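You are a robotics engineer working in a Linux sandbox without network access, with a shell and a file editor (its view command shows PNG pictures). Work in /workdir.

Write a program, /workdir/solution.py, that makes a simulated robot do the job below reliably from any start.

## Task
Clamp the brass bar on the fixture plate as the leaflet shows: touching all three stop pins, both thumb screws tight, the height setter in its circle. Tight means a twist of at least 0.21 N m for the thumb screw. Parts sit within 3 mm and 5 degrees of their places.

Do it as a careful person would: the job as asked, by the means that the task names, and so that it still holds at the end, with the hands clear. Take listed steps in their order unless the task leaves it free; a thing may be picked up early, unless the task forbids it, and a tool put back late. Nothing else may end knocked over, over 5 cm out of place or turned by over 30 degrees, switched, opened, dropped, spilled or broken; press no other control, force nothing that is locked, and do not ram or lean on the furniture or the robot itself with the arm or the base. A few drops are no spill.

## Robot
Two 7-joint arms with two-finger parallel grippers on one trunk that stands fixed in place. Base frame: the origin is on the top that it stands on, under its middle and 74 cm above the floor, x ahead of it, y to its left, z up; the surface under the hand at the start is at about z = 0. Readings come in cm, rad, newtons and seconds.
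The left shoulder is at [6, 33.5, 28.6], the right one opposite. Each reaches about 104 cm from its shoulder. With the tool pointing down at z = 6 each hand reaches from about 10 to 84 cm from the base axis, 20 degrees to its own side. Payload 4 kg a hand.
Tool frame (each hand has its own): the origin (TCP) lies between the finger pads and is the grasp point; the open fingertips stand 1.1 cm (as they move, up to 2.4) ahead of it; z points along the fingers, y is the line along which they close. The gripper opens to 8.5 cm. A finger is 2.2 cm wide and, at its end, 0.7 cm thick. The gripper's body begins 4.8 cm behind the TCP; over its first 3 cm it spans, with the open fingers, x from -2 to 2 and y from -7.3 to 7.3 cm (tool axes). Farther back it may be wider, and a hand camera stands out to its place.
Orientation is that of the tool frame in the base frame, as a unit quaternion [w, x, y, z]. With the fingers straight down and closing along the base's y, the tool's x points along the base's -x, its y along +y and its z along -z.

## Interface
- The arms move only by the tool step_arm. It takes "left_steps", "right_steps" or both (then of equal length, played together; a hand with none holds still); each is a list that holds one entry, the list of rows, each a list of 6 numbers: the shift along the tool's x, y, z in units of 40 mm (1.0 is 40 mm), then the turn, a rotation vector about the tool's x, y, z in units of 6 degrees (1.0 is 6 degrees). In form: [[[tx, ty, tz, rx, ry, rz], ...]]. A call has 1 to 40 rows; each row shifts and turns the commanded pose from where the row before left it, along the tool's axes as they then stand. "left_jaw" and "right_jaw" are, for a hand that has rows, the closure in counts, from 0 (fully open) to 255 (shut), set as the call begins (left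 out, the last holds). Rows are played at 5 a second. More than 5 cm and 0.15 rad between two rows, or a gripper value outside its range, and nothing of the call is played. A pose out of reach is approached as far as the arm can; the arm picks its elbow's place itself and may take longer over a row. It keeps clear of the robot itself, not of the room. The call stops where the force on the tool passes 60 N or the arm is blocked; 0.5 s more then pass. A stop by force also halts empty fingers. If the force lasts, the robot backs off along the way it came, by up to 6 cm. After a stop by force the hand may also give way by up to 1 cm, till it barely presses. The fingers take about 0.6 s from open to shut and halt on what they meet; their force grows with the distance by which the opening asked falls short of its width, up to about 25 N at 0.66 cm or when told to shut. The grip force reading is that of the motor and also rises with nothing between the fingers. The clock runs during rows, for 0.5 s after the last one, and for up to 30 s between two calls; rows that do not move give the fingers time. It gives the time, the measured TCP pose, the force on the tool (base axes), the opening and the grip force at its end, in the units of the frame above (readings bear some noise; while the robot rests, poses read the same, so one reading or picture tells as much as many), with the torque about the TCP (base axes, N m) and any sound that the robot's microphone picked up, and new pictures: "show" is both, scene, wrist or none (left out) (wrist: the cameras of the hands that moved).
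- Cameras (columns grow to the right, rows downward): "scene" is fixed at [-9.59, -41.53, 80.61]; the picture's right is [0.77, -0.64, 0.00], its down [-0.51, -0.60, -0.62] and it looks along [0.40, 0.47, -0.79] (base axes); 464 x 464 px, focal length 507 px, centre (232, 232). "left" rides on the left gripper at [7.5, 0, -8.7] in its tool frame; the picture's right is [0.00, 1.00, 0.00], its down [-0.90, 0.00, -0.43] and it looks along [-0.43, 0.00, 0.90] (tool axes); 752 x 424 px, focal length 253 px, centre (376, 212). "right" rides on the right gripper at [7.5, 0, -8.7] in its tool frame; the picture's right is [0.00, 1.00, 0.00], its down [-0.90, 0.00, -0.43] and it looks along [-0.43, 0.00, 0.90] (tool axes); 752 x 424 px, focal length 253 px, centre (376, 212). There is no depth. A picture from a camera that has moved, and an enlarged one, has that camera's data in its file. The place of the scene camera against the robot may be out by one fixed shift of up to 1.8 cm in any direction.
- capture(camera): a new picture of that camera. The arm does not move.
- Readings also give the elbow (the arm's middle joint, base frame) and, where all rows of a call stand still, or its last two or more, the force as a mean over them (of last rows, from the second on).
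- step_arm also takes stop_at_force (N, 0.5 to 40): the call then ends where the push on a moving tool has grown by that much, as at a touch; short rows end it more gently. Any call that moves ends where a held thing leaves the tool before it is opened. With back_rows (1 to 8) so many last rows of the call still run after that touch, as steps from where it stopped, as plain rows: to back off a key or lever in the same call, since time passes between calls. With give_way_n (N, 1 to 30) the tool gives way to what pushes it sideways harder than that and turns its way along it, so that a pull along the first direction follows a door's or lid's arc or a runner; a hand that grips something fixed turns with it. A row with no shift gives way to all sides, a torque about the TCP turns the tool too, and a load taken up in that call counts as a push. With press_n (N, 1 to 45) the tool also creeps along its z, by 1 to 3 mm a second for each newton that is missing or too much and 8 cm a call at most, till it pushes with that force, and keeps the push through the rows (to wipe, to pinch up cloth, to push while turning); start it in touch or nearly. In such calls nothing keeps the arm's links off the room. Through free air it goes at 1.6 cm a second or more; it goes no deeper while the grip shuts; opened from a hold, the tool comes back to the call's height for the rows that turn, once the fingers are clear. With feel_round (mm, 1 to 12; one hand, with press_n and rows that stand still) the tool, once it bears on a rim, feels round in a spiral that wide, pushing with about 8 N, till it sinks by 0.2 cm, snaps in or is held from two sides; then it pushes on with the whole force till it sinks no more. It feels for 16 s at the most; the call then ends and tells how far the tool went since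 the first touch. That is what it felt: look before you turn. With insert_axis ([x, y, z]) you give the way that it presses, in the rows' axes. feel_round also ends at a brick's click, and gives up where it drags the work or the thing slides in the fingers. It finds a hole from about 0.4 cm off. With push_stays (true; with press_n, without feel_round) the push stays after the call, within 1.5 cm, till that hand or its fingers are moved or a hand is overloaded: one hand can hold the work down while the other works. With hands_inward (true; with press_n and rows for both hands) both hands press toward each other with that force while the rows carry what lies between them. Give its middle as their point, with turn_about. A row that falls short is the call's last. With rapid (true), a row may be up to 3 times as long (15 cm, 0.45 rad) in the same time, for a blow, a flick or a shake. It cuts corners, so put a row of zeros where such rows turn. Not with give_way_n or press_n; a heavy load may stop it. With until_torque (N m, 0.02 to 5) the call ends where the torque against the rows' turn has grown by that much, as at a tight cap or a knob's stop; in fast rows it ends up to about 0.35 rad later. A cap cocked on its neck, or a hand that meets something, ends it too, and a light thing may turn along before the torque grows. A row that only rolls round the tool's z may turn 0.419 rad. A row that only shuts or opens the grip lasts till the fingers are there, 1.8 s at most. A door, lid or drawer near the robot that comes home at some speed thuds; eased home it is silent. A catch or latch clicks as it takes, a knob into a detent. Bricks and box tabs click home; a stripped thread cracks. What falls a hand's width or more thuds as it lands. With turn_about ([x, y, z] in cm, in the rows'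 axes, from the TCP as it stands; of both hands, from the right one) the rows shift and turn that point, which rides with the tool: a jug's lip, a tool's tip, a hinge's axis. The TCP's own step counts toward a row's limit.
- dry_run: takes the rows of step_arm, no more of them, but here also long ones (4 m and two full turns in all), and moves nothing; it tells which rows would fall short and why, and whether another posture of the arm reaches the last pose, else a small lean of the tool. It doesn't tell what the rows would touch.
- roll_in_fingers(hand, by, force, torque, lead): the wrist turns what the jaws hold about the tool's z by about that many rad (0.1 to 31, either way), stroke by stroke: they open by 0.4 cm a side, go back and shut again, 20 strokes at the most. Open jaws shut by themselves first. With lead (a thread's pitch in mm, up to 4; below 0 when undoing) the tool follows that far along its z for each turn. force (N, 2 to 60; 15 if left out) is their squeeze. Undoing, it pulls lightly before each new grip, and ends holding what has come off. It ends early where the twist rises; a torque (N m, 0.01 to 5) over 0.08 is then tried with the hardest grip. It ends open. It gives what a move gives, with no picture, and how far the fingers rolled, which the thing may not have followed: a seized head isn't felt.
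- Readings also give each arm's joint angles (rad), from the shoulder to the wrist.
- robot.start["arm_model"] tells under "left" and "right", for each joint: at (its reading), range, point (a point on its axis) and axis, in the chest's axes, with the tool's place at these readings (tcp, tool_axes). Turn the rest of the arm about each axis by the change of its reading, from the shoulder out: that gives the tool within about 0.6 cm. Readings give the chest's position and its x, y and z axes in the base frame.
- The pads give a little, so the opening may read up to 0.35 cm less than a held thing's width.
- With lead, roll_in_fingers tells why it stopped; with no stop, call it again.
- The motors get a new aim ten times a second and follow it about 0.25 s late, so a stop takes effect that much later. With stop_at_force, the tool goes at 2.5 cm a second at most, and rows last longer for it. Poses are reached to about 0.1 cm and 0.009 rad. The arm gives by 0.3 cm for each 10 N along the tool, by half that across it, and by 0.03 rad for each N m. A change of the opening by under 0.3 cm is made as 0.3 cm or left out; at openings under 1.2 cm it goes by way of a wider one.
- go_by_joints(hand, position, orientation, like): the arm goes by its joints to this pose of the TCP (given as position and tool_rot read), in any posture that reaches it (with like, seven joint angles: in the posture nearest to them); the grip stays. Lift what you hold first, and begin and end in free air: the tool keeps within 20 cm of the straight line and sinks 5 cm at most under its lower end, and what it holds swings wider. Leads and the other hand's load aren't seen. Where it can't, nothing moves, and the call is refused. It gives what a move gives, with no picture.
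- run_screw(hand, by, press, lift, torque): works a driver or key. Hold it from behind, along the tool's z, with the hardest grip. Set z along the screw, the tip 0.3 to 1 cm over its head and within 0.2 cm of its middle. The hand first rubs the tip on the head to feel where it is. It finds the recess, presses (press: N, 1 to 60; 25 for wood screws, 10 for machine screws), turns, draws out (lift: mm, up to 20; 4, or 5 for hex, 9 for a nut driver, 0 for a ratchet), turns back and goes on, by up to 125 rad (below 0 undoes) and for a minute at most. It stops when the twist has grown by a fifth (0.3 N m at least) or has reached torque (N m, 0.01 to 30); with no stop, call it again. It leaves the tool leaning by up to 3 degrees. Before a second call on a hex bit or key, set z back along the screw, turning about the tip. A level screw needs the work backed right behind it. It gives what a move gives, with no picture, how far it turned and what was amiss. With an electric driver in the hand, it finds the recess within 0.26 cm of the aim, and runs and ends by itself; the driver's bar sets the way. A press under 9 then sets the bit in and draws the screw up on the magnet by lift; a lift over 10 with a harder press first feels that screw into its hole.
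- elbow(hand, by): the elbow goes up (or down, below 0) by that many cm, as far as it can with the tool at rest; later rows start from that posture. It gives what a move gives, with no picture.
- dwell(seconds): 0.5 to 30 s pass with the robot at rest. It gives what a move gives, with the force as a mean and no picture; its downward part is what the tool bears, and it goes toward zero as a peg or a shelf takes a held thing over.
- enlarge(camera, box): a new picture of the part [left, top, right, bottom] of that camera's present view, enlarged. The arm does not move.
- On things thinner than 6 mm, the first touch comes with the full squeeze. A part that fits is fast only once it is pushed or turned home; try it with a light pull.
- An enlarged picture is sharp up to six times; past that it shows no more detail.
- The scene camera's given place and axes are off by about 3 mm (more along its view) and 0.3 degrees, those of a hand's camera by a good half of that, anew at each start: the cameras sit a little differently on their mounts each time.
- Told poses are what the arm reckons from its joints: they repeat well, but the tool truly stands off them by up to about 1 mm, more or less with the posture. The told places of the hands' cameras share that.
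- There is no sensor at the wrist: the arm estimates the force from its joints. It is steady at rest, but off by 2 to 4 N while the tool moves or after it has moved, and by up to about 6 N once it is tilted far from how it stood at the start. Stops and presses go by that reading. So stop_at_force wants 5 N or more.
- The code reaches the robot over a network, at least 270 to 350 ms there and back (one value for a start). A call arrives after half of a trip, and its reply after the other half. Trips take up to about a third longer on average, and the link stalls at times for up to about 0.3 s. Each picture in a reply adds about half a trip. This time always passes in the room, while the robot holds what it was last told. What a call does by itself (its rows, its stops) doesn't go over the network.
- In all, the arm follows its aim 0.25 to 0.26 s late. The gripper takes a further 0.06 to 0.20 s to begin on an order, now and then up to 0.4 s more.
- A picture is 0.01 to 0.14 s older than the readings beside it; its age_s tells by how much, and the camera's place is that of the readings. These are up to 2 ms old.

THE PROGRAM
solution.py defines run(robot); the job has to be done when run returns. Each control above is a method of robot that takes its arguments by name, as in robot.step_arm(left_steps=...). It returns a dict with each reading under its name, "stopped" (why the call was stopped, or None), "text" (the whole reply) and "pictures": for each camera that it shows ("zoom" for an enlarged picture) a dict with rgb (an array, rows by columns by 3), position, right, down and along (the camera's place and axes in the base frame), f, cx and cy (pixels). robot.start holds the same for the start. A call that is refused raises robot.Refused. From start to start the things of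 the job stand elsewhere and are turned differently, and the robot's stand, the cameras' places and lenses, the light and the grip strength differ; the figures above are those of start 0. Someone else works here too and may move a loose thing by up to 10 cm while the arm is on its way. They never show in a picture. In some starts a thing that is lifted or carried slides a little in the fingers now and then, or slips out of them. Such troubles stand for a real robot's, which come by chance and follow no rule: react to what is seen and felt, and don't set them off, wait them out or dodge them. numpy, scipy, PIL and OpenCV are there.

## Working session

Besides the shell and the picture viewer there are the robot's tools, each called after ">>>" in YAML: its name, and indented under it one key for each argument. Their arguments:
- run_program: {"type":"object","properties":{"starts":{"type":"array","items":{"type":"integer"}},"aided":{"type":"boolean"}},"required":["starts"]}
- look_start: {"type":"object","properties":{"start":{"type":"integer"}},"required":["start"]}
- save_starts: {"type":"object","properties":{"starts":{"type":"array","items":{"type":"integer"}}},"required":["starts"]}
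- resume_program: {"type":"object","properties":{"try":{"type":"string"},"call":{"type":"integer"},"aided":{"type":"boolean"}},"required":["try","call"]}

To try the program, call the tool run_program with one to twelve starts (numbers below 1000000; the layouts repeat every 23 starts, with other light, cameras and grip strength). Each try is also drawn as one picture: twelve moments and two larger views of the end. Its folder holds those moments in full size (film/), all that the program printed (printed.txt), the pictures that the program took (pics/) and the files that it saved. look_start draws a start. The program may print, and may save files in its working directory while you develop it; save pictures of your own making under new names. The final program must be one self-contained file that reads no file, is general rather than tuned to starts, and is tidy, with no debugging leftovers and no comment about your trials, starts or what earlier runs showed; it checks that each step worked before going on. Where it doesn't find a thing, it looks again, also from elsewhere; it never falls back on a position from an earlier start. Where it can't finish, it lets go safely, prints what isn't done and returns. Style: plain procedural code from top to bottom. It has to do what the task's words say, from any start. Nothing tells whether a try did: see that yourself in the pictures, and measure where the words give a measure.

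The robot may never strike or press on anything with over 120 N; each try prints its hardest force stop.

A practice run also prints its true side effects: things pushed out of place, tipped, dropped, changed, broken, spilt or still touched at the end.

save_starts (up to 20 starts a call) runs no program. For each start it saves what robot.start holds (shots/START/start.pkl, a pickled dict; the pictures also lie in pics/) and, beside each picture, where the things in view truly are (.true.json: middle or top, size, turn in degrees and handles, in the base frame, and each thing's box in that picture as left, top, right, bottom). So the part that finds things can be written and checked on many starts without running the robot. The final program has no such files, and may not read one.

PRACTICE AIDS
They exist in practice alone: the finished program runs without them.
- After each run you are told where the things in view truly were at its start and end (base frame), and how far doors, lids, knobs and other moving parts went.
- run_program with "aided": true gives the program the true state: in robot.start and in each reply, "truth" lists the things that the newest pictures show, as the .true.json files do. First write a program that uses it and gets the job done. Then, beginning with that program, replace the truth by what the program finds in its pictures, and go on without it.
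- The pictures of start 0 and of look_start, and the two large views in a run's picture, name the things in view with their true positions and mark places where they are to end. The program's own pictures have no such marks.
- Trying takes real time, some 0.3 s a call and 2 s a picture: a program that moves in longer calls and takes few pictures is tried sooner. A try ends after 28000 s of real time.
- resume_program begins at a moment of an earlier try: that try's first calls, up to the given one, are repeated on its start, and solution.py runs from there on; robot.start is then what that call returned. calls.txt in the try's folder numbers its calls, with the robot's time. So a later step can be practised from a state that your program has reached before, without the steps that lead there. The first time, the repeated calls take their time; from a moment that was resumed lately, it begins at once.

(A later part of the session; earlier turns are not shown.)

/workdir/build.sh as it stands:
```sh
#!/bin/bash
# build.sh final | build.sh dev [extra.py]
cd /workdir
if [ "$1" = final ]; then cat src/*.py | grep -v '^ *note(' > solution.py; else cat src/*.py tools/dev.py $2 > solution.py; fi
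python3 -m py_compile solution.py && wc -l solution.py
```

>>> run_program:
  starts: [110,111,112,113,114,115,116,117,118,119,120,121]
  aided: false

```text
start 110: the program ran to its end; ended at 1383 s after 516 calls; force stops 0; side effects: none; picture: runs/032_start110/film.png
truly, at the start (base frame, cm): rest button middle [41.8, 24.5, 1.1], turned 9.0 degrees; stop pin middle [42.9, -3.4, 1.8], turned -69.0 degrees; rest button middle [13.5, 14.3, 0.8], turned 109.0 degrees; stop pin middle [39.7, 10.1, 1.8], turned -70.0 degrees; rest button middle [13.7, -16.3, 1.1], turned -171.0 degrees; stop pin middle [16.4, -2.2, 1.8], turned 50.0 degrees; brass bar middle [18.5, -25.8, 0.6], turned 149.0 degrees; heel post middle [33.3, 27.8, 2.1], turned 165.0 degrees; clamp strap middle [30.6, -24.9, 0.6], turned 13.0 degrees; heel post middle [39.3, -8.1, 2.1], turned 124.0 degrees; clamp strap middle [49.5, -29.7, 0.6], turned -4.0 degrees; height setter middle [51.6, -37.0, 1.0], turned -165.0 degrees; thumb screw middle [38.3, -15.8, 1.6], turned -32.0 degrees; thumb screw middle [17.7, -34.9, 1.6], turned -133.0 degrees; clamping leaflet middle [56.5, -5.0, 13.3], turned -86.0 degrees
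truly, at the end (base frame, cm): stop pin middle [24.5, -0.3, 2.3], turned -44.0 degrees; stop pin middle [29.1, -9.0, 2.3], turned -56.0 degrees; stop pin middle [29.2, -3.0, 2.3], turned -43.0 degrees; brass bar middle [26.1, -5.9, 3.6], turned 90.0 degrees; heel post middle [26.0, -17.0, 2.9], turned 105.0 degrees; clamp strap middle [26.0, -13.9, 4.8], turned -90.0 degrees; heel post middle [26.0, 5.0, 2.9], turned 123.0 degrees; clamp strap middle [26.1, 1.9, 4.8], turned 90.0 degrees; height setter middle [26.0, -5.8, 5.2], turned -174.0 degrees; thumb screw middle [26.0, 1.6, 4.5], turned -94.0 degrees; thumb screw middle [26.0, -13.6, 4.5], turned 28.0 degrees; speed knob middle [34.5, 53.5, 0.9], turned -90.0 degrees; cover middle [24.0, 56.5, 0.8], turned -90.0 degrees; fan middle [34.5, 62.0, 1.4], turned -90.0 degrees
Done.

start 111: the program ran to its end; ended at 1554 s after 570 calls; force stops 0; side effects: none; picture: runs/032_start111/film.png
truly, at the start (base frame, cm): rest button middle [37.2, -3.0, 1.1], turned 146.0 degrees; stop pin middle [18.6, -5.6, 1.8], turned 69.0 degrees; rest button middle [40.3, 5.2, 1.1], turned 43.0 degrees; stop pin middle [37.2, -10.8, 1.8], turned 173.0 degrees; stop pin middle [9.9, -7.9, 1.8], turned 99.0 degrees; brass bar middle [37.0, -27.0, 0.6], turned -141.0 degrees; heel post middle [13.5, 27.3, 2.1], turned -12.0 degrees; clamp strap middle [52.4, -42.8, 0.6], turned 27.0 degrees; heel post middle [18.0, 31.5, 2.1], turned 153.0 degrees; clamp strap middle [12.9, -23.5, 0.6], turned 125.0 degrees; height setter middle [55.1, -32.7, 1.0], turned -75.0 degrees; thumb screw middle [18.0, -35.0, 1.6], turned -70.0 degrees; thumb screw middle [22.9, -25.3, 1.6], turned 161.0 degrees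; clamping leaflet middle [55.8, -2.4, 13.3], turned -97.0 degrees
truly, at the end (base frame, cm): stop pin middle [24.5, -0.4, 2.3], turned 145.0 degrees; stop pin middle [29.2, -3.0, 2.3], turned 157.0 degrees; rest button middle [26.0, -9.5, 1.9], turned 163.0 degrees; stop pin middle [29.1, -9.0, 2.3], turned 130.0 degrees; brass bar middle [26.1, -5.9, 3.6], turned -90.0 degrees; heel post middle [26.0, -17.0, 2.9], turned 3.0 degrees; clamp strap middle [26.0, -14.0, 4.8], turned -90.0 degrees; heel post middle [26.0, 5.0, 2.9], turned 139.0 degrees; clamp strap middle [26.0, 1.9, 4.8], turned 89.0 degrees; height setter middle [26.0, -5.9, 5.2], turned -74.0 degrees; thumb screw middle [26.0, 1.6, 4.5], turned 9.0 degrees; thumb screw middle [26.0, -13.6, 4.5], turned 32.0 degrees; speed knob middle [34.5, 53.5, 0.9], turned -90.0 degrees; cover middle [24.0, 56.5, 0.8], turned -90.0 degrees; fan middle [34.5, 62.0, 1.4], turned -90.0 degrees
Done.

start 112: the program ran to its end; ended at 1506 s after 508 calls; force stops 0; side effects: none; picture: runs/032_start112/film.png
truly, at the start (base frame, cm): rest button middle [11.8, 19.7, 1.1], turned 26.0 degrees; rest button middle [20.8, 20.5, 0.8], turned -86.0 degrees; stop pin middle [24.1, 25.5, 1.8], turned -138.0 degrees; rest button middle [44.6, 11.6, 1.1], turned 120.0 degrees; brass bar middle [22.6, -11.6, 0.6], turned -88.0 degrees; heel post middle [43.5, 16.6, 2.1], turned -55.0 degrees; clamp strap middle [44.4, -7.6, 0.6], turned -77.0 degrees; heel post middle [46.9, 40.2, 2.1], turned -168.0 degrees; clamp strap middle [53.5, -19.4, 0.6], turned -169.0 degrees; height setter middle [19.5, -24.5, 1.0], turned 61.0 degrees; thumb screw middle [49.8, -29.0, 1.6], turned 115.0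 degrees; thumb screw middle [14.1, 6.7, 1.6], turned 36.0 degrees; clamping leaflet middle [61.8, 5.6, 13.3], turned -88.0 degrees; speed knob middle [39.5, 68.5, 0.9], turned -90.0 degrees
truly, at the end (base frame, cm): rest button middle [29.7, 12.2, 1.9], turned 56.0 degrees; stop pin middle [29.5, 14.6, 2.3], turned 59.0 degrees; rest button middle [31.0, 5.5, 1.9], turned -58.0 degrees; stop pin middle [34.2, 12.0, 2.3], turned 180.0 degrees; stop pin middle [34.2, 6.0, 2.3], turned -86.0 degrees; brass bar middle [31.1, 9.1, 3.6], turned -90.0 degrees; clamp strap middle [31.0, 1.1, 4.8], turned -90.0 degrees; heel post middle [31.0, -2.0, 2.9], turned -168.0 degrees; clamp strap middle [31.0, 16.9, 4.8], turned 90.0 degrees; height setter middle [31.0, 9.1, 5.2], turned 136.0 degrees; thumb screw middle [31.0, 1.4, 4.5], turned -126.0 degrees; thumb screw middle [31.0, 16.6, 4.5], turned 41.0 degrees; speed knob middle [39.5, 68.5, 0.9], turned -90.0 degrees; cover middle [29.0, 71.5, 0.8], turned -90.0 degrees; fan middle [39.5, 77.0, 1.4], turned -90.0 degrees
Done.

start 113: the program ran to its end; ended at 536 s after 177 calls; force stops 0; side effects: none; picture: runs/032_start113/film.png
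truly, at the start (base frame, cm): rest button middle [34.8, 24.7, 1.1], turned 118.0 degrees; rest button middle [40.3, 12.0, 1.1], turned -150.0 degrees; stop pin middle [21.6, 36.5, 1.8], turned -25.0 degrees; rest button middle [43.7, 26.0, 1.1], turned -140.0 degrees; brass bar middle [50.5, -27.7, 0.6], turned -179.0 degrees; heel post middle [11.9, 22.5, 2.1], turned -170.0 degrees; clamp strap middle [45.1, 19.0, 0.6], turned -41.0 degrees; heel post middle [50.8, 37.3, 2.1], turned -27.0 degrees; clamp strap middle [46.7, 5.4, 0.6], turned -45.0 degrees; height setter middle [21.5, -22.5, 1.0], turned 129.0 degrees; thumb screw middle [32.0, -9.3, 1.6], turned 175.0 degrees; thumb screw middle [47.0, -12.1, 1.6], turned 173.0 degrees; clamping leaflet middle [62.9, 12.7, 13.3], turned -89.0 degrees; speed knob middle [39.5, 68.5, 0.9], turned -90.0 degrees
truly, at the end (base frame, cm): rest button middle [29.7, 12.2, 1.9], turned 43.0 degrees; stop pin middle [11.7, 38.8, 1.8], turned 176.0 degrees; rest button middle [40.3, 12.0, 1.1], turned -150.0 degrees; stop pin middle [21.6, 36.5, 1.8], turned -25.0 degrees; rest button middle [32.3, 12.2, 1.9], turned -95.0 degrees; stop pin middle [16.9, 23.8, 1.8], turned -123.0 degrees; brass bar middle [50.5, -27.7, 0.6], turned -179.0 degrees; heel post middle [11.9, 22.5, 2.1], turned -170.0 degrees; clamp strap middle [45.1, 19.0, 0.6], turned -41.0 degrees; heel post middle [50.8, 37.3, 2.1], turned -27.0 degrees; clamp strap middle [46.7, 5.4, 0.6], turned -45.0 degrees; height setter middle [21.5, -22.5, 1.0], turned 129.0 degrees; thumb screw middle [32.0, -9.3, 1.6], turned 175.0 degrees; thumb screw middle [47.0, -12.1, 1.6], turned 173.0 degrees; speed knob middle [39.5, 68.5, 0.9], turned -90.0 degrees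; cover middle [29.0, 71.5, 0.8], turned -90.0 degrees
Not done: 1 x button not fitted; 3 x pin not fitted; 2 x post not fitted; 1 x bar not fitted; 2 x strap not fitted; 2 x screw not fitted; 1 x setter not fitted; the thumb screws are not tightened.

start 114: the program ran to its end; ended at 567 s after 241 calls; force stops 0; side effects: none; picture: runs/032_start114/film.png
truly, at the start (base frame, cm): rest button middle [16.8, 2.4, 1.1], turned -163.0 degrees; stop pin middle [42.5, 17.3, 1.8], turned 135.0 degrees; rest button middle [41.9, 12.2, 1.1], turned 77.0 degrees; stop pin middle [15.0, 8.1, 1.8], turned -57.0 degrees; rest button middle [23.0, 1.6, 1.1], turned 56.0 degrees; stop pin middle [38.4, -13.7, 1.8], turned -166.0 degrees; brass bar middle [11.7, -6.1, 0.6], turned -124.0 degrees; heel post middle [31.2, 10.0, 2.1], turned 133.0 degrees; clamp strap middle [43.6, -20.5, 0.6], turned 104.0 degrees; heel post middle [43.0, -6.8, 2.1], turned -35.0 degrees; clamp strap middle [28.1, -45.9, 0.6], turned 180.0 degrees; height setter middle [29.9, -24.0, 1.0], turned 84.0 degrees; thumb screw middle [21.4, -31.5, 1.6], turned -89.0 degrees; thumb screw middle [45.9, -30.8, 1.6], turned -61.0 degrees; clamping leaflet middle [60.6, -10.1, 13.3], turned -94.0 degrees
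truly, at the end (base frame, cm): rest button middle [32.3, -2.8, 1.9], turned 151.0 degrees; stop pin middle [29.5, -0.4, 2.3], turned 45.0 degrees; rest button middle [31.0, -9.5, 1.9], turned 47.0 degrees; stop pin middle [34.1, -3.0, 2.3], turned -26.0 degrees; rest button middle [29.7, -2.8, 1.9], turned 41.0 degrees; stop pin middle [34.1, -9.0, 2.3], turned -151.0 degrees; brass bar middle [11.7, -6.1, 0.6], turned -124.0 degrees; heel post middle [25.1, 8.9, 0.9], turned 51.0 degrees; clamp strap middle [41.3, -12.6, 0.6], turned 101.0 degrees; heel post middle [31.0, 5.0, 2.9], turned -5.0 degrees; clamp strap middle [28.1, -45.9, 0.6], turned 180.0 degrees; height setter middle [29.9, -24.0, 1.0], turned 84.0 degrees; thumb screw middle [21.4, -31.5, 1.6], turned -89.0 degrees; thumb screw middle [45.9, -30.8, 1.6], turned -61.0 degrees; cover middle [29.0, 56.5, 0.8], turned -90.0 degrees; speed knob middle [39.5, 53.5, 0.9], turned -90.0 degrees
Not done: 1 x post not fitted; 1 x bar not fitted; 2 x strap not fitted; 2 x screw not fitted; 1 x setter not fitted; the thumb screws are not tightened.

start 115: the program ran to its end; ended at 550 s after 221 calls; force stops 0; side effects: none; picture: runs/032_start115/film.png
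truly, at the start (base frame, cm): rest button middle [18.8, 21.4, 1.1], turned 131.0 degrees; stop pin middle [15.9, 7.4, 1.8], turned 129.0 degrees; rest button middle [35.8, 4.4, 0.7], turned 79.0 degrees; stop pin middle [35.9, 14.6, 1.8], turned 34.0 degrees; rest button middle [40.9, 9.9, 1.1], turned 30.0 degrees; stop pin middle [40.0, 16.9, 1.8], turned 1.0 degrees; brass bar middle [22.3, -18.2, 0.6], turned -97.0 degrees; heel post middle [32.2, 18.6, 2.1], turned -118.0 degrees; clamp strap middle [12.5, 1.1, 0.6], turned 44.0 degrees; heel post middle [35.8, 0.5, 2.1], turned 142.0 degrees; clamp strap middle [38.2, -18.5, 0.6], turned 23.0 degrees; height setter middle [8.5, -21.8, 1.0], turned 27.0 degrees; thumb screw middle [37.6, -6.1, 1.6], turned 140.0 degrees; thumb screw middle [8.3, -9.8, 1.6], turned 72.0 degrees; clamping leaflet middle [55.9, 6.6, 13.3], turned -96.0 degrees
truly, at the end (base frame, cm): rest button middle [24.7, 7.2, 1.9], turned 101.0 degrees; stop pin middle [24.5, 9.6, 2.3], turned -156.0 degrees; rest button middle [26.0, 0.5, 1.9], turned -79.0 degrees; stop pin middle [29.1, 7.0, 2.3], turned -11.0 degrees; rest button middle [27.3, 7.2, 1.9], turned 31.0 degrees; stop pin middle [29.1, 1.0, 2.3], turned 16.0 degrees; brass bar middle [22.3, -18.2, 0.6], turned -97.0 degrees; heel post middle [26.0, 15.0, 2.9], turned -118.0 degrees; clamp strap middle [12.5, 1.1, 0.6], turned 44.0 degrees; heel post middle [34.1, 3.6, 0.9], turned -144.0 degrees; clamp strap middle [38.2, -18.5, 0.6], turned 23.0 degrees; height setter middle [8.5, -21.8, 1.0], turned 27.0 degrees; thumb screw middle [37.6, -6.1, 1.6], turned 140.0 degrees; thumb screw middle [8.3, -9.8, 1.6], turned 72.0 degrees; speed knob middle [34.5, 63.5,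 0.9], turned -90.0 degrees; cover middle [24.0, 66.5, 0.8], turned -90.0 degrees
Not done: 1 x post not fitted; 1 x bar not fitted; 2 x strap not fitted; 2 x screw not fitted; 1 x setter not fitted; the thumb screws are not tightened.

start 116: the program ran to its end; ended at 1195 s after 432 calls; force stops 0; side effects: none; picture: runs/032_start116/film.png
truly, at the start (base frame, cm): rest button middle [19.9, 25.7, 1.1], turned -179.0 degrees; stop pin middle [17.0, 11.5, 1.8], turned 163.0 degrees; rest button middle [19.1, 4.9, 1.1], turned -20.0 degrees; stop pin middle [42.3, 13.9, 1.8], turned -101.0 degrees; rest button middle [46.6, 9.7, 1.1], turned -127.0 degrees; stop pin middle [20.4, 14.8, 1.8], turned 28.0 degrees; heel post middle [27.5, 29.2, 3.1], turned 179.0 degrees; clamp strap middle [39.5, -44.2, 0.6], turned -102.0 degrees; heel post middle [47.4, 15.2, 2.1], turned 139.0 degrees; clamp strap middle [25.0, -20.0, 0.6], turned 173.0 degrees; height setter middle [41.5, -10.6, 1.0], turned -142.0 degrees; thumb screw middle [39.3, -21.6, 1.6], turned -44.0 degrees; thumb screw middle [28.2, -27.9, 1.6], turned -112.0 degrees; clamping leaflet middle [61.5, 1.3, 13.3], turned -92.0 degrees; speed knob middle [39.5, 58.5, 0.9], turned -90.0 degrees
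truly, at the end (base frame, cm): rest button middle [31.0, -4.5, 1.9], turned 104.0 degrees; stop pin middle [34.2, -4.0, 2.3], turned 180.0 degrees; rest button middle [32.3, 2.2, 1.9], turned -49.0 degrees; stop pin middle [34.2, 2.0, 2.3], turned -44.0 degrees; stop pin middle [29.5, 4.7, 2.3], turned -78.0 degrees; brass bar middle [31.1, -0.9, 3.6], turned 90.0 degrees; heel post middle [31.0, -12.0, 2.9], turned 178.0 degrees; clamp strap middle [31.0, -8.9, 4.8], turned -91.0 degrees; heel post middle [31.0, 10.0, 2.9], turned -175.0 degrees; clamp strap middle [31.1, 6.9, 4.8], turned 90.0 degrees; height setter middle [31.1, -0.9, 5.2], turned -172.0 degrees; thumb screw middle [31.0, 6.6, 4.5], turned 39.0 degrees; thumb screw middle [31.0, -8.6, 4.5], turned 12.0 degrees; speed knob middle [39.5, 58.5, 0.9], turned -90.0 degrees; cover middle [29.0, 61.5, 0.8], turned -90.0 degrees; fan middle [39.5, 67.0, 1.4], turned -90.0 degrees
Done.

start 117: the program ran to its end; ended at 1762 s after 657 calls; force stops 0; side effects: none; picture: runs/032_start117/film.png
truly, at the start (base frame, cm): rest button middle [43.4, -0.7, 1.1], turned 74.0 degrees; stop pin middle [45.7, 20.0, 1.8], turned -165.0 degrees; rest button middle [40.7, 2.9, 1.1], turned -16.0 degrees; stop pin middle [20.8, 2.7, 1.8], turned 19.0 degrees; rest button middle [44.9, 23.3, 1.1], turned 23.0 degrees; stop pin middle [26.3, -15.1, 1.8], turned 33.0 degrees; brass bar middle [26.1, -45.7, 0.6], turned 14.0 degrees; heel post middle [41.8, 9.2, 2.1], turned -100.0 degrees; clamp strap middle [26.3, -34.2, 0.6], turned 42.0 degrees; heel post middle [37.1, 38.3, 2.1], turned 148.0 degrees; clamp strap middle [14.7, -9.9, 0.6], turned 136.0 degrees; height setter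 middle [55.9, -15.4, 1.0], turned 175.0 degrees; thumb screw middle [32.6, -21.8, 1.6], turned 146.0 degrees; thumb screw middle [38.2, -40.1, 1.6], turned 132.0 degrees; clamping leaflet middle [58.5, 10.0, 13.3], turned -90.0 degrees
truly, at the end (base frame, cm): stop pin middle [34.2, -4.0, 2.3], turned -90.0 degrees; stop pin middle [34.2, 2.0, 2.3], turned 34.0 degrees; stop pin middle [29.5, 4.7, 2.3], turned 44.0 degrees; brass bar middle [31.1, -0.9, 3.6], turned -90.0 degrees; heel post middle [31.0, -12.0, 2.9], turned 175.0 degrees; clamp strap middle [31.0, 6.9, 4.8], turned 90.0 degrees; heel post middle [31.0, 10.0, 2.9], turned 58.0 degrees; clamp strap middle [31.0, -8.9, 4.8], turned -90.0 degrees; height setter middle [31.0, -1.0, 5.2], turned -50.0 degrees; thumb screw middle [31.0, -8.6, 4.5], turned -129.0 degrees; thumb screw middle [31.0, 6.6, 4.5], turned 29.0 degrees; speed knob middle [39.5, 58.5, 0.9], turned -90.0 degrees; cover middle [29.0, 61.5, 0.8], turned -90.0 degrees; fan middle [39.5, 67.0, 1.4], turned -90.0 degrees
Done.

start 118: the program ran to its end; ended at 1513 s after 537 calls; force stops 0; side effects: none; picture: runs/032_start118/film.png
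truly, at the start (base frame, cm): rest button middle [42.8, 16.4, 1.1], turned -124.0 degrees; stop pin middle [20.3, 10.8, 1.8], turned 101.0 degrees; rest button middle [20.1, 41.6, 1.1], turned -176.0 degrees; stop pin middle [42.9, 46.7, 1.8], turned -136.0 degrees; stop pin middle [37.5, 25.4, 1.8], turned 146.0 degrees; brass bar middle [13.4, 9.3, 0.6], turned -78.0 degrees; heel post middle [21.5, 24.4, 2.1], turned 85.0 degrees; clamp strap middle [54.9, -16.1, 0.6], turned 0.0 degrees; heel post middle [42.4, 40.6, 2.1], turned -59.0 degrees; clamp strap middle [42.0, -12.2, 0.6], turned 174.0 degrees; height setter middle [16.2, -7.6, 1.0], turned -179.0 degrees; thumb screw middle [31.2, -12.8, 1.6], turned -64.0 degrees; thumb screw middle [14.7, -16.7, 1.6], turned -40.0 degrees; speed knob middle [39.5, 68.5, 0.9], turned -90.0 degrees; clamping leaflet middle [59.2, 11.7, 13.3], turned -90.0 degrees; fan middle [39.5, 77.0, 1.4], turned -90.0 degrees
truly, at the end (base frame, cm): stop pin middle [34.2, 12.0, 2.3], turned 89.0 degrees; rest button middle [32.3, 12.2, 1.9], turned 80.0 degrees; stop pin middle [34.1, 6.0, 2.3], turned -120.0 degrees; rest button middle [29.7, 12.2, 1.9], turned 120.0 degrees; stop pin middle [29.5, 14.7, 2.3], turned 45.0 degrees; brass bar middle [31.1, 9.1, 3.6], turned -90.0 degrees; heel post middle [31.0, 20.0, 2.9], turned 67.0 degrees; clamp strap middle [31.0, 16.9, 4.8], turned 90.0 degrees; heel post middle [31.0, -2.0, 2.9], turned -118.0 degrees; clamp strap middle [31.0, 1.1, 4.8], turned -90.0 degrees; height setter middle [31.1, 9.0, 5.2], turned -150.0 degrees; thumb screw middle [31.0, 1.4, 4.5], turned -147.0 degrees; thumb screw middle [31.0, 16.6, 4.5], turned 25.0 degrees; speed knob middle [39.5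, 68.5, 0.9], turned -90.0 degrees; cover middle [29.0, 71.5, 0.8], turned -90.0 degrees; fan middle [39.5, 77.0, 1.4], turned -90.0 degrees
Done.

start 119: the program ran to its end; ended at 1354 s after 477 calls; force stops 0; side effects: none; picture: runs/032_start119/film.png
truly, at the start (base frame, cm): rest button middle [46.4, 18.3, 1.1], turned 72.0 degrees; stop pin middle [22.0, 40.0, 1.8], turned 97.0 degrees; rest button middle [47.0, 24.0, 1.1], turned -78.0 degrees; stop pin middle [26.4, 15.6, 1.8], turned 169.0 degrees; brass bar middle [16.7, -27.0, 0.6], turned 91.0 degrees; heel post middle [33.1, 18.8, 3.1], turned -61.0 degrees; clamp strap middle [44.3, 5.9, 0.6], turned 72.0 degrees; heel post middle [21.5, 23.7, 2.1], turned 21.0 degrees; clamp strap middle [40.4, -44.1, 0.6], turned 117.0 degrees; height setter middle [41.3, -24.8, 1.0], turned 116.0 degrees; thumb screw middle [23.0, -41.7, 1.6], turned -73.0 degrees; thumb screw middle [40.4, -13.0, 1.1], turned 13.0 degrees; clamping leaflet middle [59.6, -4.6, 13.3], turned -91.0 degrees
truly, at the end (base frame, cm): stop pin middle [34.1, 2.0, 2.3], turned -146.0 degrees; stop pin middle [29.5, 4.6, 2.3], turned 53.0 degrees; rest button middle [31.0, -4.5, 1.9], turned -2.0 degrees; stop pin middle [34.2, -4.0, 2.3], turned -178.0 degrees; brass bar middle [31.1, -0.9, 3.6], turned 90.0 degrees; clamp strap middle [31.0, -9.0, 4.8], turned -90.0 degrees; heel post middle [31.0, -12.0, 2.9], turned -47.0 degrees; clamp strap middle [31.0, 6.9, 4.8], turned 89.0 degrees; height setter middle [31.1, -1.0, 5.2], turned 147.0 degrees; thumb screw middle [31.0, -8.6, 4.5], turned 41.0 degrees; thumb screw middle [31.0, 6.6, 4.5], turned 2.0 degrees; speed knob middle [39.5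, 58.5, 0.9], turned -90.0 degrees; cover middle [29.0, 61.5, 0.8], turned -90.0 degrees; fan middle [39.5, 67.0, 1.4], turned -90.0 degrees
Done.

start 120: the program ran to its end; ended at 1465 s after 508 calls; force stops 0; side effects: none; picture: runs/032_start120/film.png
truly, at the start (base frame, cm): rest button middle [26.7, 43.2, 1.1], turned -134.0 degrees; stop pin middle [25.1, 47.1, 1.8], turned -138.0 degrees; rest button middle [18.9, 16.0, 1.1], turned -128.0 degrees; stop pin middle [40.3, 44.5, 0.6], turned 0.0 degrees; rest button middle [44.8, 34.6, 1.1], turned 24.0 degrees; stop pin middle [45.3, 27.8, 1.8], turned 50.0 degrees; brass bar middle [42.3, -35.9, 0.6], turned -164.0 degrees; heel post middle [43.8, 19.3, 2.1], turned 67.0 degrees; clamp strap middle [51.6, -21.6, 0.6], turned 162.0 degrees; heel post middle [43.7, 15.3, 2.1], turned 58.0 degrees; clamp strap middle [31.8, -12.6, 0.6], turned -91.0 degrees; height setter middle [25.7, -24.5, 1.0], turned -40.0 degrees; thumb screw middle [16.1, -26.9, 1.6], turned 79.0 degrees; thumb screw middle [42.7, 9.3, 1.6], turned -39.0 degrees; clamping leaflet middle [59.0, 11.7, 13.3], turned -88.0 degrees
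truly, at the end (base frame, cm): stop pin middle [34.2, 6.0, 2.3], turned -135.0 degrees; stop pin middle [34.2, 12.0, 2.3], turned 113.0 degrees; brass bar middle [31.1, 9.1, 3.6], turned -90.0 degrees; heel post middle [31.0, -2.0, 2.9], turned 112.0 degrees; clamp strap middle [31.1, 16.9, 4.8], turned 90.0 degrees; clamp strap middle [31.1, 1.1, 4.8], turned -90.0 degrees; height setter middle [31.1, 9.0, 5.2], turned 35.0 degrees; thumb screw middle [31.0, 16.6, 4.5], turned 64.0 degrees; thumb screw middle [31.0, 1.4, 4.5], turned -125.0 degrees; speed knob middle [39.5, 68.5, 0.9], turned -90.0 degrees; cover middle [29.0, 71.5, 0.8], turned -90.0 degrees
Done.

start 121: the program ran to its end; ended at 1599 s after 568 calls; force stops 0; side effects: none; picture: runs/032_start121/film.png
truly, at the start (base frame, cm): rest button middle [16.0, 5.3, 1.1], turned 169.0 degrees; stop pin middle [48.3, 23.4, 1.8], turned 90.0 degrees; rest button middle [28.3, 36.4, 1.1], turned -40.0 degrees; stop pin middle [57.2, 23.2, 1.8], turned -28.0 degrees; rest button middle [15.9, 29.3, 1.1], turned -114.0 degrees; stop pin middle [41.7, 17.8, 1.8], turned 61.0 degrees; brass bar middle [29.6, -22.7, 0.6], turned -89.0 degrees; heel post middle [34.4, 35.8, 2.1], turned 55.0 degrees; clamp strap middle [38.3, -25.5, 0.6], turned -112.0 degrees; heel post middle [12.7, 21.2, 2.1], turned -166.0 degrees; clamp strap middle [17.1, -4.3, 0.6], turned 147.0 degrees; height setter middle [11.2, -26.2, 1.0], turned 19.0 degrees; thumb screw middle [5.3, -18.2, 1.6], turned -7.0 degrees; thumb screw middle [40.2, -42.3, 1.6], turned -171.0 degrees; clamping leaflet middle [56.1, -6.5, 13.3], turned -92.0 degrees
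truly, at the end (base frame, cm): rest button middle [32.3, 2.2, 1.9], turned 154.0 degrees; stop pin middle [34.2, 2.0, 2.3], turned 45.0 degrees; rest button middle [31.0, -4.5, 1.9], turned 57.0 degrees; stop pin middle [34.1, -4.0, 2.3], turned -148.0 degrees; rest button middle [29.7, 2.2, 1.9], turned -54.0 degrees; stop pin middle [29.5, 4.7, 2.3], turned -45.0 degrees; brass bar middle [31.1, -0.9, 3.6], turned -90.0 degrees; heel post middle [31.0, 10.0, 2.9], turned 55.0 degrees; clamp strap middle [31.0, 6.9, 4.8], turned 90.0 degrees; heel post middle [31.0, -12.0, 2.9], turned 134.0 degrees; clamp strap middle [31.0, -8.9, 4.8], turned -90.0 degrees; height setter middle [30.9, -1.0, 5.2], turned -88.0 degrees; thumb screw middle [31.0, 6.6, 4.5], turned 38.0 degrees; thumb screw middle [31.0, -8.6, 4.5], turned -115.0 degrees
Done.
```

```bash
cd /workdir; for s in 113 114 115; do echo == $s; tail -45 runs/032_start$s/calls.txt | cut -c1-150; done; ls runs/032_start113 runs/032_start113/pics | tail -12
```

```text
== 113
133 391.6 s capture
134 396.1 s go_by_joints
135 396.5 s capture
136 403.2 s go_by_joints
137 403.6 s capture
138 407.1 s go_by_joints
139 407.5 s capture
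140 414.4 s go_by_joints
141 414.8 s capture
142 418.2 s go_by_joints
143 418.6 s capture
144 424.3 s step_arm
145 434.4 s go_by_joints
146 441.2 s go_by_joints
147 441.6 s capture
148 443.6 s go_by_joints
149 443.9 s capture
150 448.4 s go_by_joints
151 448.8 s capture
152 455.5 s go_by_joints
153 455.8 s capture
154 459.3 s go_by_joints
155 459.6 s capture
156 466.5 s go_by_joints
157 466.8 s capture
158 470.3 s go_by_joints
159 470.7 s capture
160 471.9 s step_arm
161 482.5 s go_by_joints
162 490.0 s go_by_joints
163 490.4 s capture
164 492.4 s go_by_joints
165 492.7 s capture
166 497.2 s go_by_joints
167 497.6 s capture
168 504.3 s go_by_joints
169 504.6 s capture
170 508.1 s go_by_joints
171 508.4 s capture
172 515.3 s go_by_joints
173 515.6 s capture
174 519.1 s go_by_joints
175 519.4 s capture
176 525.7 s go_by_joints
177 535.6 s go_by_joints
== 114
197 462.8 s step_arm
198 463.1 s enlarge
199 465.0 s go_by_joints
200 466.1 s step_arm
201 466.4 s enlarge
202 467.8 s step_arm
203 472.1 s step_arm
204 473.6 s step_arm
205 475.1 s step_arm
206 477.1 s step_arm
207 479.8 s go_by_joints
208 480.9 s step_arm
209 481.2 s enlarge
210 482.6 s step_arm
211 486.9 s step_arm
212 488.3 s step_arm
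213 489.8 s step_arm
214 491.9 s step_arm
215 501.3 s go_by_joints
216 502.4 s step_arm
217 502.7 s enlarge
218 505.3 s go_by_joints
219 505.7 s capture
220 511.4 s go_by_joints
221 511.8 s capture
222 519.8 s go_by_joints
223 520.9 s step_arm
224 521.2 s enlarge
225 523.8 s go_by_joints
226 524.1 s capture
227 529.8 s go_by_joints
228 530.2 s capture
229 538.0 s go_by_joints
230 539.0 s step_arm
231 539.4 s enlarge
232 542.0 s go_by_joints
233 542.3 s capture
234 548.0 s go_by_joints
235 548.4 s capture
236 556.2 s go_by_joints
237 557.2 s step_arm
238 557.6 s enlarge
239 559.9 s go_by_joints
240 563.2 s go_by_joints
241 566.4 s go_by_joints
== 115
177 442.3 s step_arm
178 446.6 s step_arm
179 448.1 s step_arm
180 450.4 s step_arm
181 452.1 s go_by_joints
182 452.5 s enlarge
183 455.6 s step_arm
184 456.0 s enlarge
185 457.4 s step_arm
186 458.7 s step_arm
187 460.4 s step_arm
188 462.5 s step_arm
189 467.3 s enlarge
190 470.4 s step_arm
191 470.8 s enlarge
192 472.2 s step_arm
193 473.5 s step_arm
194 476.0 s step_arm
195 477.5 s step_arm
196 479.6 s step_arm
197 480.0 s enlarge
198 482.4 s go_by_joints
199 482.9 s capture
200 488.7 s go_by_joints
201 489.1 s capture
202 496.0 s go_by_joints
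203 497.5 s step_arm
204 498.0 s enlarge
205 499.7 s step_arm
206 504.1 s step_arm
207 505.6 s step_arm
208 506.8 s step_arm
209 508.9 s step_arm
210 519.4 s go_by_joints
211 520.5 s step_arm
212 520.9 s enlarge
213 523.8 s go_by_joints
214 524.2 s capture
215 530.0 s go_by_joints
216 530.4 s capture
217 533.7 s capture
218 539.6 s go_by_joints
219 540.0 s capture
220 544.1 s go_by_joints
221 550.0 s go_by_joints
198_right.json
198_right.png
200_right.json
200_right.png
202_right.json
202_right.png
204_right.json
204_right.png
206_right.json
206_right.png
209_right.json
209_right.png
```

View /workdir/runs/032_start114/film.png

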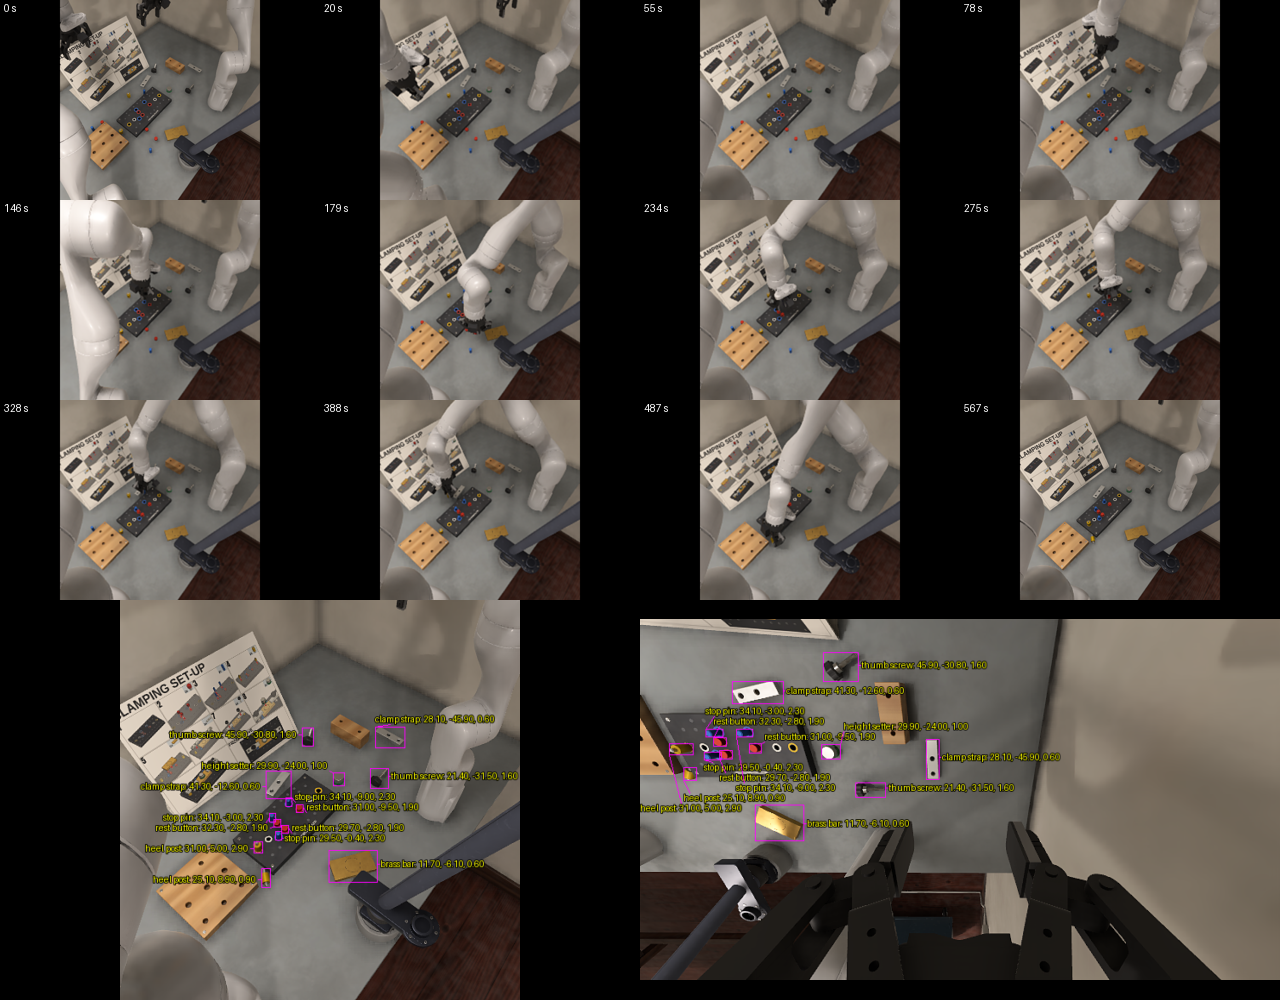

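```bash
cd /workdir; cp solution.py /tmp/final_v1.py; cp -r src /tmp/src_v7; ./build.sh dev
```

```text
2149 solution.py
```

>>> run_program:
  starts: [113,114,115]
  aided: true

```text
start 113: the program ran to its end; ended at 2149 s after 784 calls; force stops 0; side effects: none; picture: runs/033_start113/film.png
truly, at the start (base frame, cm): rest button middle [34.8, 24.7, 1.1], turned 118.0 degrees; rest button middle [40.3, 12.0, 1.1], turned -150.0 degrees; stop pin middle [21.6, 36.5, 1.8], turned -25.0 degrees; rest button middle [43.7, 26.0, 1.1], turned -140.0 degrees; brass bar middle [50.5, -27.7, 0.6], turned -179.0 degrees; heel post middle [11.9, 22.5, 2.1], turned -170.0 degrees; clamp strap middle [45.1, 19.0, 0.6], turned -41.0 degrees; heel post middle [50.8, 37.3, 2.1], turned -27.0 degrees; clamp strap middle [46.7, 5.4, 0.6], turned -45.0 degrees; height setter middle [21.5, -22.5, 1.0], turned 129.0 degrees; thumb screw middle [32.0, -9.3, 1.6], turned 175.0 degrees; thumb screw middle [47.0, -12.1, 1.6], turned 173.0 degrees; clamping leaflet middle [62.9, 12.7, 13.3], turned -89.0 degrees; speed knob middle [39.5, 68.5, 0.9], turned -90.0 degrees
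truly, at the end (base frame, cm): rest button middle [29.7, 12.2, 1.9], turned 42.0 degrees; stop pin middle [34.1, 6.0, 2.3], turned 144.0 degrees; rest button middle [31.0, 5.5, 1.9], turned 24.0 degrees; stop pin middle [34.2, 12.0, 2.3], turned 0.0 degrees; rest button middle [32.3, 12.2, 1.9], turned -95.0 degrees; stop pin middle [29.5, 14.7, 2.3], turned -34.0 degrees; brass bar middle [31.1, 9.1, 3.6], turned -91.0 degrees; heel post middle [31.0, -2.0, 2.9], turned 176.0 degrees; clamp strap middle [31.1, 16.9, 4.8], turned 91.0 degrees; heel post middle [31.0, 20.0, 2.9], turned -57.0 degrees; clamp strap middle [31.0, 1.1, 4.8], turned -90.0 degrees; height setter middle [31.1, 9.0, 5.2], turned -172.0 degrees; thumb screw middle [31.0, 1.4, 4.5], turned -119.0 degrees; thumb screw middle [31.0, 16.6, 4.5], turned -91.0 degrees; speed knob middle [39.5, 68.5, 0.9], turned -90.0 degrees; cover middle [29.0, 71.5, 0.8], turned -90.0 degrees
Done.

start 114: the program ran to its end; ended at 1245 s after 459 calls; force stops 0; side effects: none; picture: runs/033_start114/film.png
truly, at the start (base frame, cm): rest button middle [16.8, 2.4, 1.1], turned -163.0 degrees; stop pin middle [42.5, 17.3, 1.8], turned 135.0 degrees; rest button middle [41.9, 12.2, 1.1], turned 77.0 degrees; stop pin middle [15.0, 8.1, 1.8], turned -57.0 degrees; rest button middle [23.0, 1.6, 1.1], turned 56.0 degrees; stop pin middle [38.4, -13.7, 1.8], turned -166.0 degrees; brass bar middle [11.7, -6.1, 0.6], turned -124.0 degrees; heel post middle [31.2, 10.0, 2.1], turned 133.0 degrees; clamp strap middle [43.6, -20.5, 0.6], turned 104.0 degrees; heel post middle [43.0, -6.8, 2.1], turned -35.0 degrees; clamp strap middle [28.1, -45.9, 0.6], turned 180.0 degrees; height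 setter middle [29.9, -24.0, 1.0], turned 84.0 degrees; thumb screw middle [21.4, -31.5, 1.6], turned -89.0 degrees; thumb screw middle [45.9, -30.8, 1.6], turned -61.0 degrees; clamping leaflet middle [60.6, -10.1, 13.3], turned -94.0 degrees
truly, at the end (base frame, cm): rest button middle [32.3, -2.8, 1.9], turned 152.0 degrees; stop pin middle [29.5, -0.3, 2.3], turned 45.0 degrees; stop pin middle [34.2, -3.0, 2.3], turned -24.0 degrees; rest button middle [29.7, -2.8, 1.9], turned 41.0 degrees; stop pin middle [34.1, -9.0, 2.3], turned -154.0 degrees; brass bar middle [31.1, -5.9, 3.6], turned -90.0 degrees; heel post middle [31.0, -17.0, 2.9], turned 57.0 degrees; clamp strap middle [31.0, -13.9, 4.8], turned -90.0 degrees; heel post middle [31.0, 5.0, 2.9], turned -34.0 degrees; clamp strap middle [31.0, 1.9, 4.8], turned 91.0 degrees; height setter middle [31.1, -5.9, 5.2], turned 129.0 degrees; thumb screw middle [31.0, 1.6, 4.5], turned 17.0 degrees; thumb screw middle [31.0, -13.6, 4.5], turned 40.0 degrees; cover middle [29.0, 56.5, 0.8], turned -90.0 degrees; speed knob middle [39.5, 53.5, 0.9], turned -90.0 degrees; fan middle [39.5, 62.0, 1.4], turned -90.0 degrees
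Done.

start 115: the program ran to its end; ended at 1361 s after 459 calls; force stops 0; side effects: none; picture: runs/033_start115/film.png
truly, at the start (base frame, cm): rest button middle [18.8, 21.4, 1.1], turned 131.0 degrees; stop pin middle [15.9, 7.4, 1.8], turned 129.0 degrees; rest button middle [35.8, 4.4, 0.7], turned 79.0 degrees; stop pin middle [35.9, 14.6, 1.8], turned 34.0 degrees; rest button middle [40.9, 9.9, 1.1], turned 30.0 degrees; stop pin middle [40.0, 16.9, 1.8], turned 1.0 degrees; brass bar middle [22.3, -18.2, 0.6], turned -97.0 degrees; heel post middle [32.2, 18.6, 2.1], turned -118.0 degrees; clamp strap middle [12.5, 1.1, 0.6], turned 44.0 degrees; heel post middle [35.8, 0.5, 2.1], turned 142.0 degrees; clamp strap middle [38.2, -18.5, 0.6], turned 23.0 degrees; height setter middle [8.5, -21.8, 1.0], turned 27.0 degrees; thumb screw middle [37.6, -6.1, 1.6], turned 140.0 degrees; thumb screw middle [8.3, -9.8, 1.6], turned 72.0 degrees; clamping leaflet middle [55.9, 6.6, 13.3], turned -96.0 degrees
truly, at the end (base frame, cm): stop pin middle [24.5, 9.7, 2.3], turned -157.0 degrees; stop pin middle [29.1, 7.0, 2.3], turned -34.0 degrees; stop pin middle [29.1, 1.0, 2.3], turned 19.0 degrees; brass bar middle [26.1, 4.1, 3.6], turned -90.0 degrees; heel post middle [26.0, -7.0, 2.9], turned -163.0 degrees; clamp strap middle [26.0, 11.9, 4.8], turned 90.0 degrees; heel post middle [26.0, 15.0, 2.9], turned 172.0 degrees; clamp strap middle [26.0, -3.9, 4.8], turned -90.0 degrees; height setter middle [26.1, 4.1, 5.2], turned 87.0 degrees; thumb screw middle [26.0, -3.6, 4.5], turned -170.0 degrees; thumb screw middle [26.0, 11.6, 4.5], turned 21.0 degrees; speed knob middle [34.5, 63.5, 0.9], turned -90.0 degrees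; cover middle [24.0, 66.5, 0.8], turned -90.0 degrees; fan middle [34.5, 72.0, 1.4], turned -90.0 degrees
Done.
```

```bash
cd /workdir; grep -v -E " shift | aim | lower | grip " runs/033_start113/log.txt | cut -c1-260 | head -60
```

```text
  32   92.9 tries bar [[(50.54,-27.63,0.60 t0 y1) 0.47]]
  32   92.9 tries strap [[(45.01,19.03,0.60 t0 y-41) 0.45] [(46.64,5.53,0.60 t0 y-45) 0.47] [(-5.16,49.37,0.60 t0 y90) 0.11] [(48.62,3.57,0.60 t0 y135) 0.37] [(47.14,17.22,0.60 t0 y139) 0.35]]
  32   92.9 tries setter [[(21.49,-22.55,1.00 t0 y0) 0.25]]
  32   92.9 tries post [[(11.91,22.61,2.10 t0 y0) 0.24] [(50.83,37.37,2.10 t0 y0) 0.26]]
  32   92.9 tries button [[(34.76,24.75,1.10 t0 y0) 0.41] [(43.70,25.99,1.10 t0 y0) 0.49] [(32.78,12.08,2.75 t76 y1) 0.09] [(30.89,5.40,1.90 t0 y0) 0.11]]
  32   92.9 tries pin [[(17.05,23.86,1.80 t0 y0) 0.39] [(21.74,36.57,1.80 t0 y0) 0.37] [(11.74,38.89,1.80 t0 y0) 0.38] [(16.21,24.96,0.60 t90 y-52) 0.06] [(11.14,40.13,0.60 t90 y-62) 0.10] [(21.69,37.75,0.60 t90 y-114) 0.07] [(34.15,12.04,2.30 t0 y-0) 0.08] [(
  32   92.9 tries screw [[(46.93,-12.03,1.55 t90 y173) 0.18] [(31.89,-9.82,1.55 t90 y174) 0.11]]
  45  161.7 calibrated (30.99,8.99,1.00 t0 y0) [[0.01 0.08 -0.18] [0.05 -0.01 0.07]]
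  45  161.7 step button
  48  167.7 inspect button (43.70,25.99,1.10 t0 y0) 1 [[(43.74,25.97,1.10 t0 y0) 0.65] [(43.74,25.97,1.10 t0 y0) 0.59]] TRUE [43.7, 26.0, 1.1] t0 y-140
  48  167.7 move button right (43.74,25.97,3.75 t180 y-15) (32.29,12.19,4.55 t180 y30) True False
  62  192.4 seated button [0.01 0.00 0.02] 0.00 0.43 TRUE [32.3, 12.2, 1.9] t0 y-95
  62  192.4 step button
  65  198.0 inspect button (34.76,24.75,1.10 t0 y0) 1 [[(34.77,24.76,1.10 t0 y0) 0.65] [(34.77,24.76,1.10 t0 y-0) 0.58]] TRUE [34.8, 24.7, 1.1] t0 y118
  65  198.0 move button right (34.77,24.76,3.75 t180 y90) (29.69,12.19,4.55 t180 y15) True False
  79  224.3 seated button [0.01 0.01 0.00] 0.00 0.44 TRUE [29.7, 12.2, 1.9] t0 y42
  79  224.3 step button
  79  224.3 look again button 1
 111  316.5 tries button [[(-5.01,61.58,1.10 t0 y0) 0.06] [(-5.10,51.54,1.10 t0 y-0) 0.07] [(29.81,12.09,3.10 t0 y-0) 0.05] [(31.03,5.46,3.10 t0 y0) 0.11]]
 111  316.5 look again button 2
 143  417.6 tries button [[(-4.80,42.83,1.10 t0 y-0) 0.07] [(31.49,5.47,2.75 t76 y0) 0.08]]
 143  417.6 look again button 3
 175  518.2 tries button [[(-4.78,63.51,1.10 t0 y0) 0.07] [(31.04,5.43,1.90 t0 y-0) 0.08]]
 178  541.5 inspect button (31.04,5.43,1.90 t0 y-0) 1 [[(30.76,5.34,1.90 t0 y-0) 0.00] [(31.12,5.54,2.75 t76 y25) 0.01] [(31.21,5.54,2.80 t90 y21) 0.00]] TRUE [32.3, 12.2, 1.9] t0 y-95
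 178  541.5 forget button (31.04,5.43,1.90 t0 y-0)
 178  541.5 look round [31.04 5.43 0.00]
 182  550.7 tries button [[(40.76,12.00,0.75 t76 y-0) 0.27] [(37.91,10.93,2.80 t90 y-154) 0.05] [(32.10,12.15,3.10 t0 y0) 0.09] [(29.56,12.17,3.10 t0 y-0) 0.08]]
 182  550.7 avoided right (31.04,5.43,4.55 t180 y-150)
 185  561.9 inspect button (40.76,12.00,0.75 t76 y-0) 1 [[(40.58,11.99,0.75 t76 y3) 0.23] [(40.21,11.97,1.10 t180 y180) 0.34]] TRUE [40.3, 12.0, 1.1] t180 y-150
 189  570.5 inspect button (40.21,11.97,1.10 t180 y180) 1 [[(40.32,11.96,1.10 t180 y180) 0.36] [(40.31,11.96,1.10 t180 y180) 0.32]] TRUE [40.3, 12.0, 1.1] t180 y-150
 189  570.5 move button right (41.14,10.54,2.43 t120 y120) (15.00,4.93,2.89 t150 y90) False False
 194  580.2   stopped go_by_joints stopped (right hand): the held thing left the tool; the commanded pose is now the measured one
 194  588.2 forget button (40.32,11.96,1.10 t180 y180)
 194  588.2 look round [15.21 3.70 0.00]
 198  596.3 tries button [[(14.15,11.84,0.80 t90 y-82) 0.51] [(32.02,12.27,3.10 t0 y-0) 0.10] [(29.45,12.28,3.10 t0 y-0) 0.08]]
 201  607.8 inspect button (14.15,11.84,0.80 t90 y-82) 1 [[(14.12,11.82,0.80 t90 y-83) 0.55] [(14.12,11.82,0.80 t90 y-83) 0.52]] TRUE [14.2, 11.8, 0.8] t90 y-173
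 201  607.8 move button right (14.04,12.42,2.70 t180 y97) (15.00,3.00,2.70 t180 y45) False False
 213  633.8 inspect button (14.58,2.58,0.80 t90 y-135) 1 [[(14.65,2.45,0.80 t90 y-136) 0.57] [(14.65,2.45,0.80 t90 y-136) 0.53]] TRUE [14.6, 2.4, 0.8] t90 y135
 213  633.8 move button right (15.62,3.39,2.92 t150 y44) (16.06,1.17,2.45 t120 y120) False False
 219  648.1 REFUSED go_by_joints it found no way there; nothing moved
 231  676.9 inspect button (15.00,3.00,1.10 t0 y-60) 1 [[(15.01,3.02,1.10 t0 y-60) 0.67] [(15.01,3.02,1.10 t0 y0) 0.59]] TRUE [15.1, 3.0, 1.1] t0 y-134
 231  676.9 move button right (15.01,3.02,3.75 t180 y135) (30.99,5.49,4.55 t180 y105) True False
 236  686.5   stopped go_by_joints stopped (right hand): the held thing left the tool; the commanded pose is now the measured one
 236  688.6 forget button (15.01,3.02,1.10 t0 y-60)
 236  688.6 look round [30.97 5.50 0.00]
 240  696.4 tries button [[(33.06,6.12,2.80 t90 y11) 0.18] [(32.07,12.14,3.10 t0 y0) 0.09] [(29.56,12.11,3.10 t0 y-0) 0.09]]
 243  711.7 inspect button (33.06,6.12,2.80 t90 y11) 1 [[(33.12,6.02,2.80 t90 y6) 0.20] [(32.85,6.12,2.75 t76 y16) 0.23] [(32.38,5.82,2.80 t90 y5) 0.23]] TRUE [31.5, 5.7, 2.6] t56 y-156
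 243  711.7 move button right (31.04,5.70,4.92 t150 y-175) (16.06,1.16,2.45 t120 y120) False False
 248  722.6 REFUSED go_by_joints it found no way there; nothing moved
 250  726.2 REFUSED go_by_joints it found no way there; nothing moved
 262  752.3 inspect button (15.00,3.00,1.10 t0 y-60) 1 [[(14.98,2.66,1.10 t0 y-60) 0.13] [(15.03,2.54,1.10 t0 y0) 0.11] [(15.20,2.35,1.10 t0 y0) 0.22]] TRUE [15.6, 2.0, 1.1] t180 y-71
 262  752.3 move button right (15.20,2.35,3.75 t180 y135) (30.99,5.49,4.55 t180 y105) True False
 267  763.4 avoided right (15.20,2.35,3.75 t180 y135)
 270  766.4 inspect button (15.20,2.35,1.10 t0 y0) 1 [[(15.10,2.18,1.10 t0 y0) 0.24] [(15.10,2.18,1.10 t0 y0) 0.21] [(15.10,2.18,1.10 t0 y0) 0.21]] TRUE [15.5, 1.9, 1.1] t180 y-71
 270  766.4 move button right (15.10,2.18,3.75 t180 y150) (30.99,5.49,4.55 t180 y120) True False
 275  777.4 avoided right (15.10,2.18,3.75 t180 y150)
 278  784.1 inspect button (15.10,2.18,1.10 t0 y0) 1 [[(15.60,2.11,1.10 t0 y-0) 0.10] [(15.56,1.97,1.10 t180 y180) 0.38]] TRUE [15.5, 1.9, 1.1] t180 y-71
 283  795.6 inspect button (15.56,1.97,1.10 t180 y180) 1 [[(15.52,1.90,1.10 t180 y180) 0.36] [(15.52,1.90,1.10 t180 y-180) 0.32]] TRUE [15.5, 1.9, 1.1] t180 y-71
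 283  795.6 move button right (16.34,0.48,2.43 t120 y120) (15.00,4.93,2.89 t150 y90) False False
 289  809.0 REFUSED go_by_joints it found no way there; nothing moved
```

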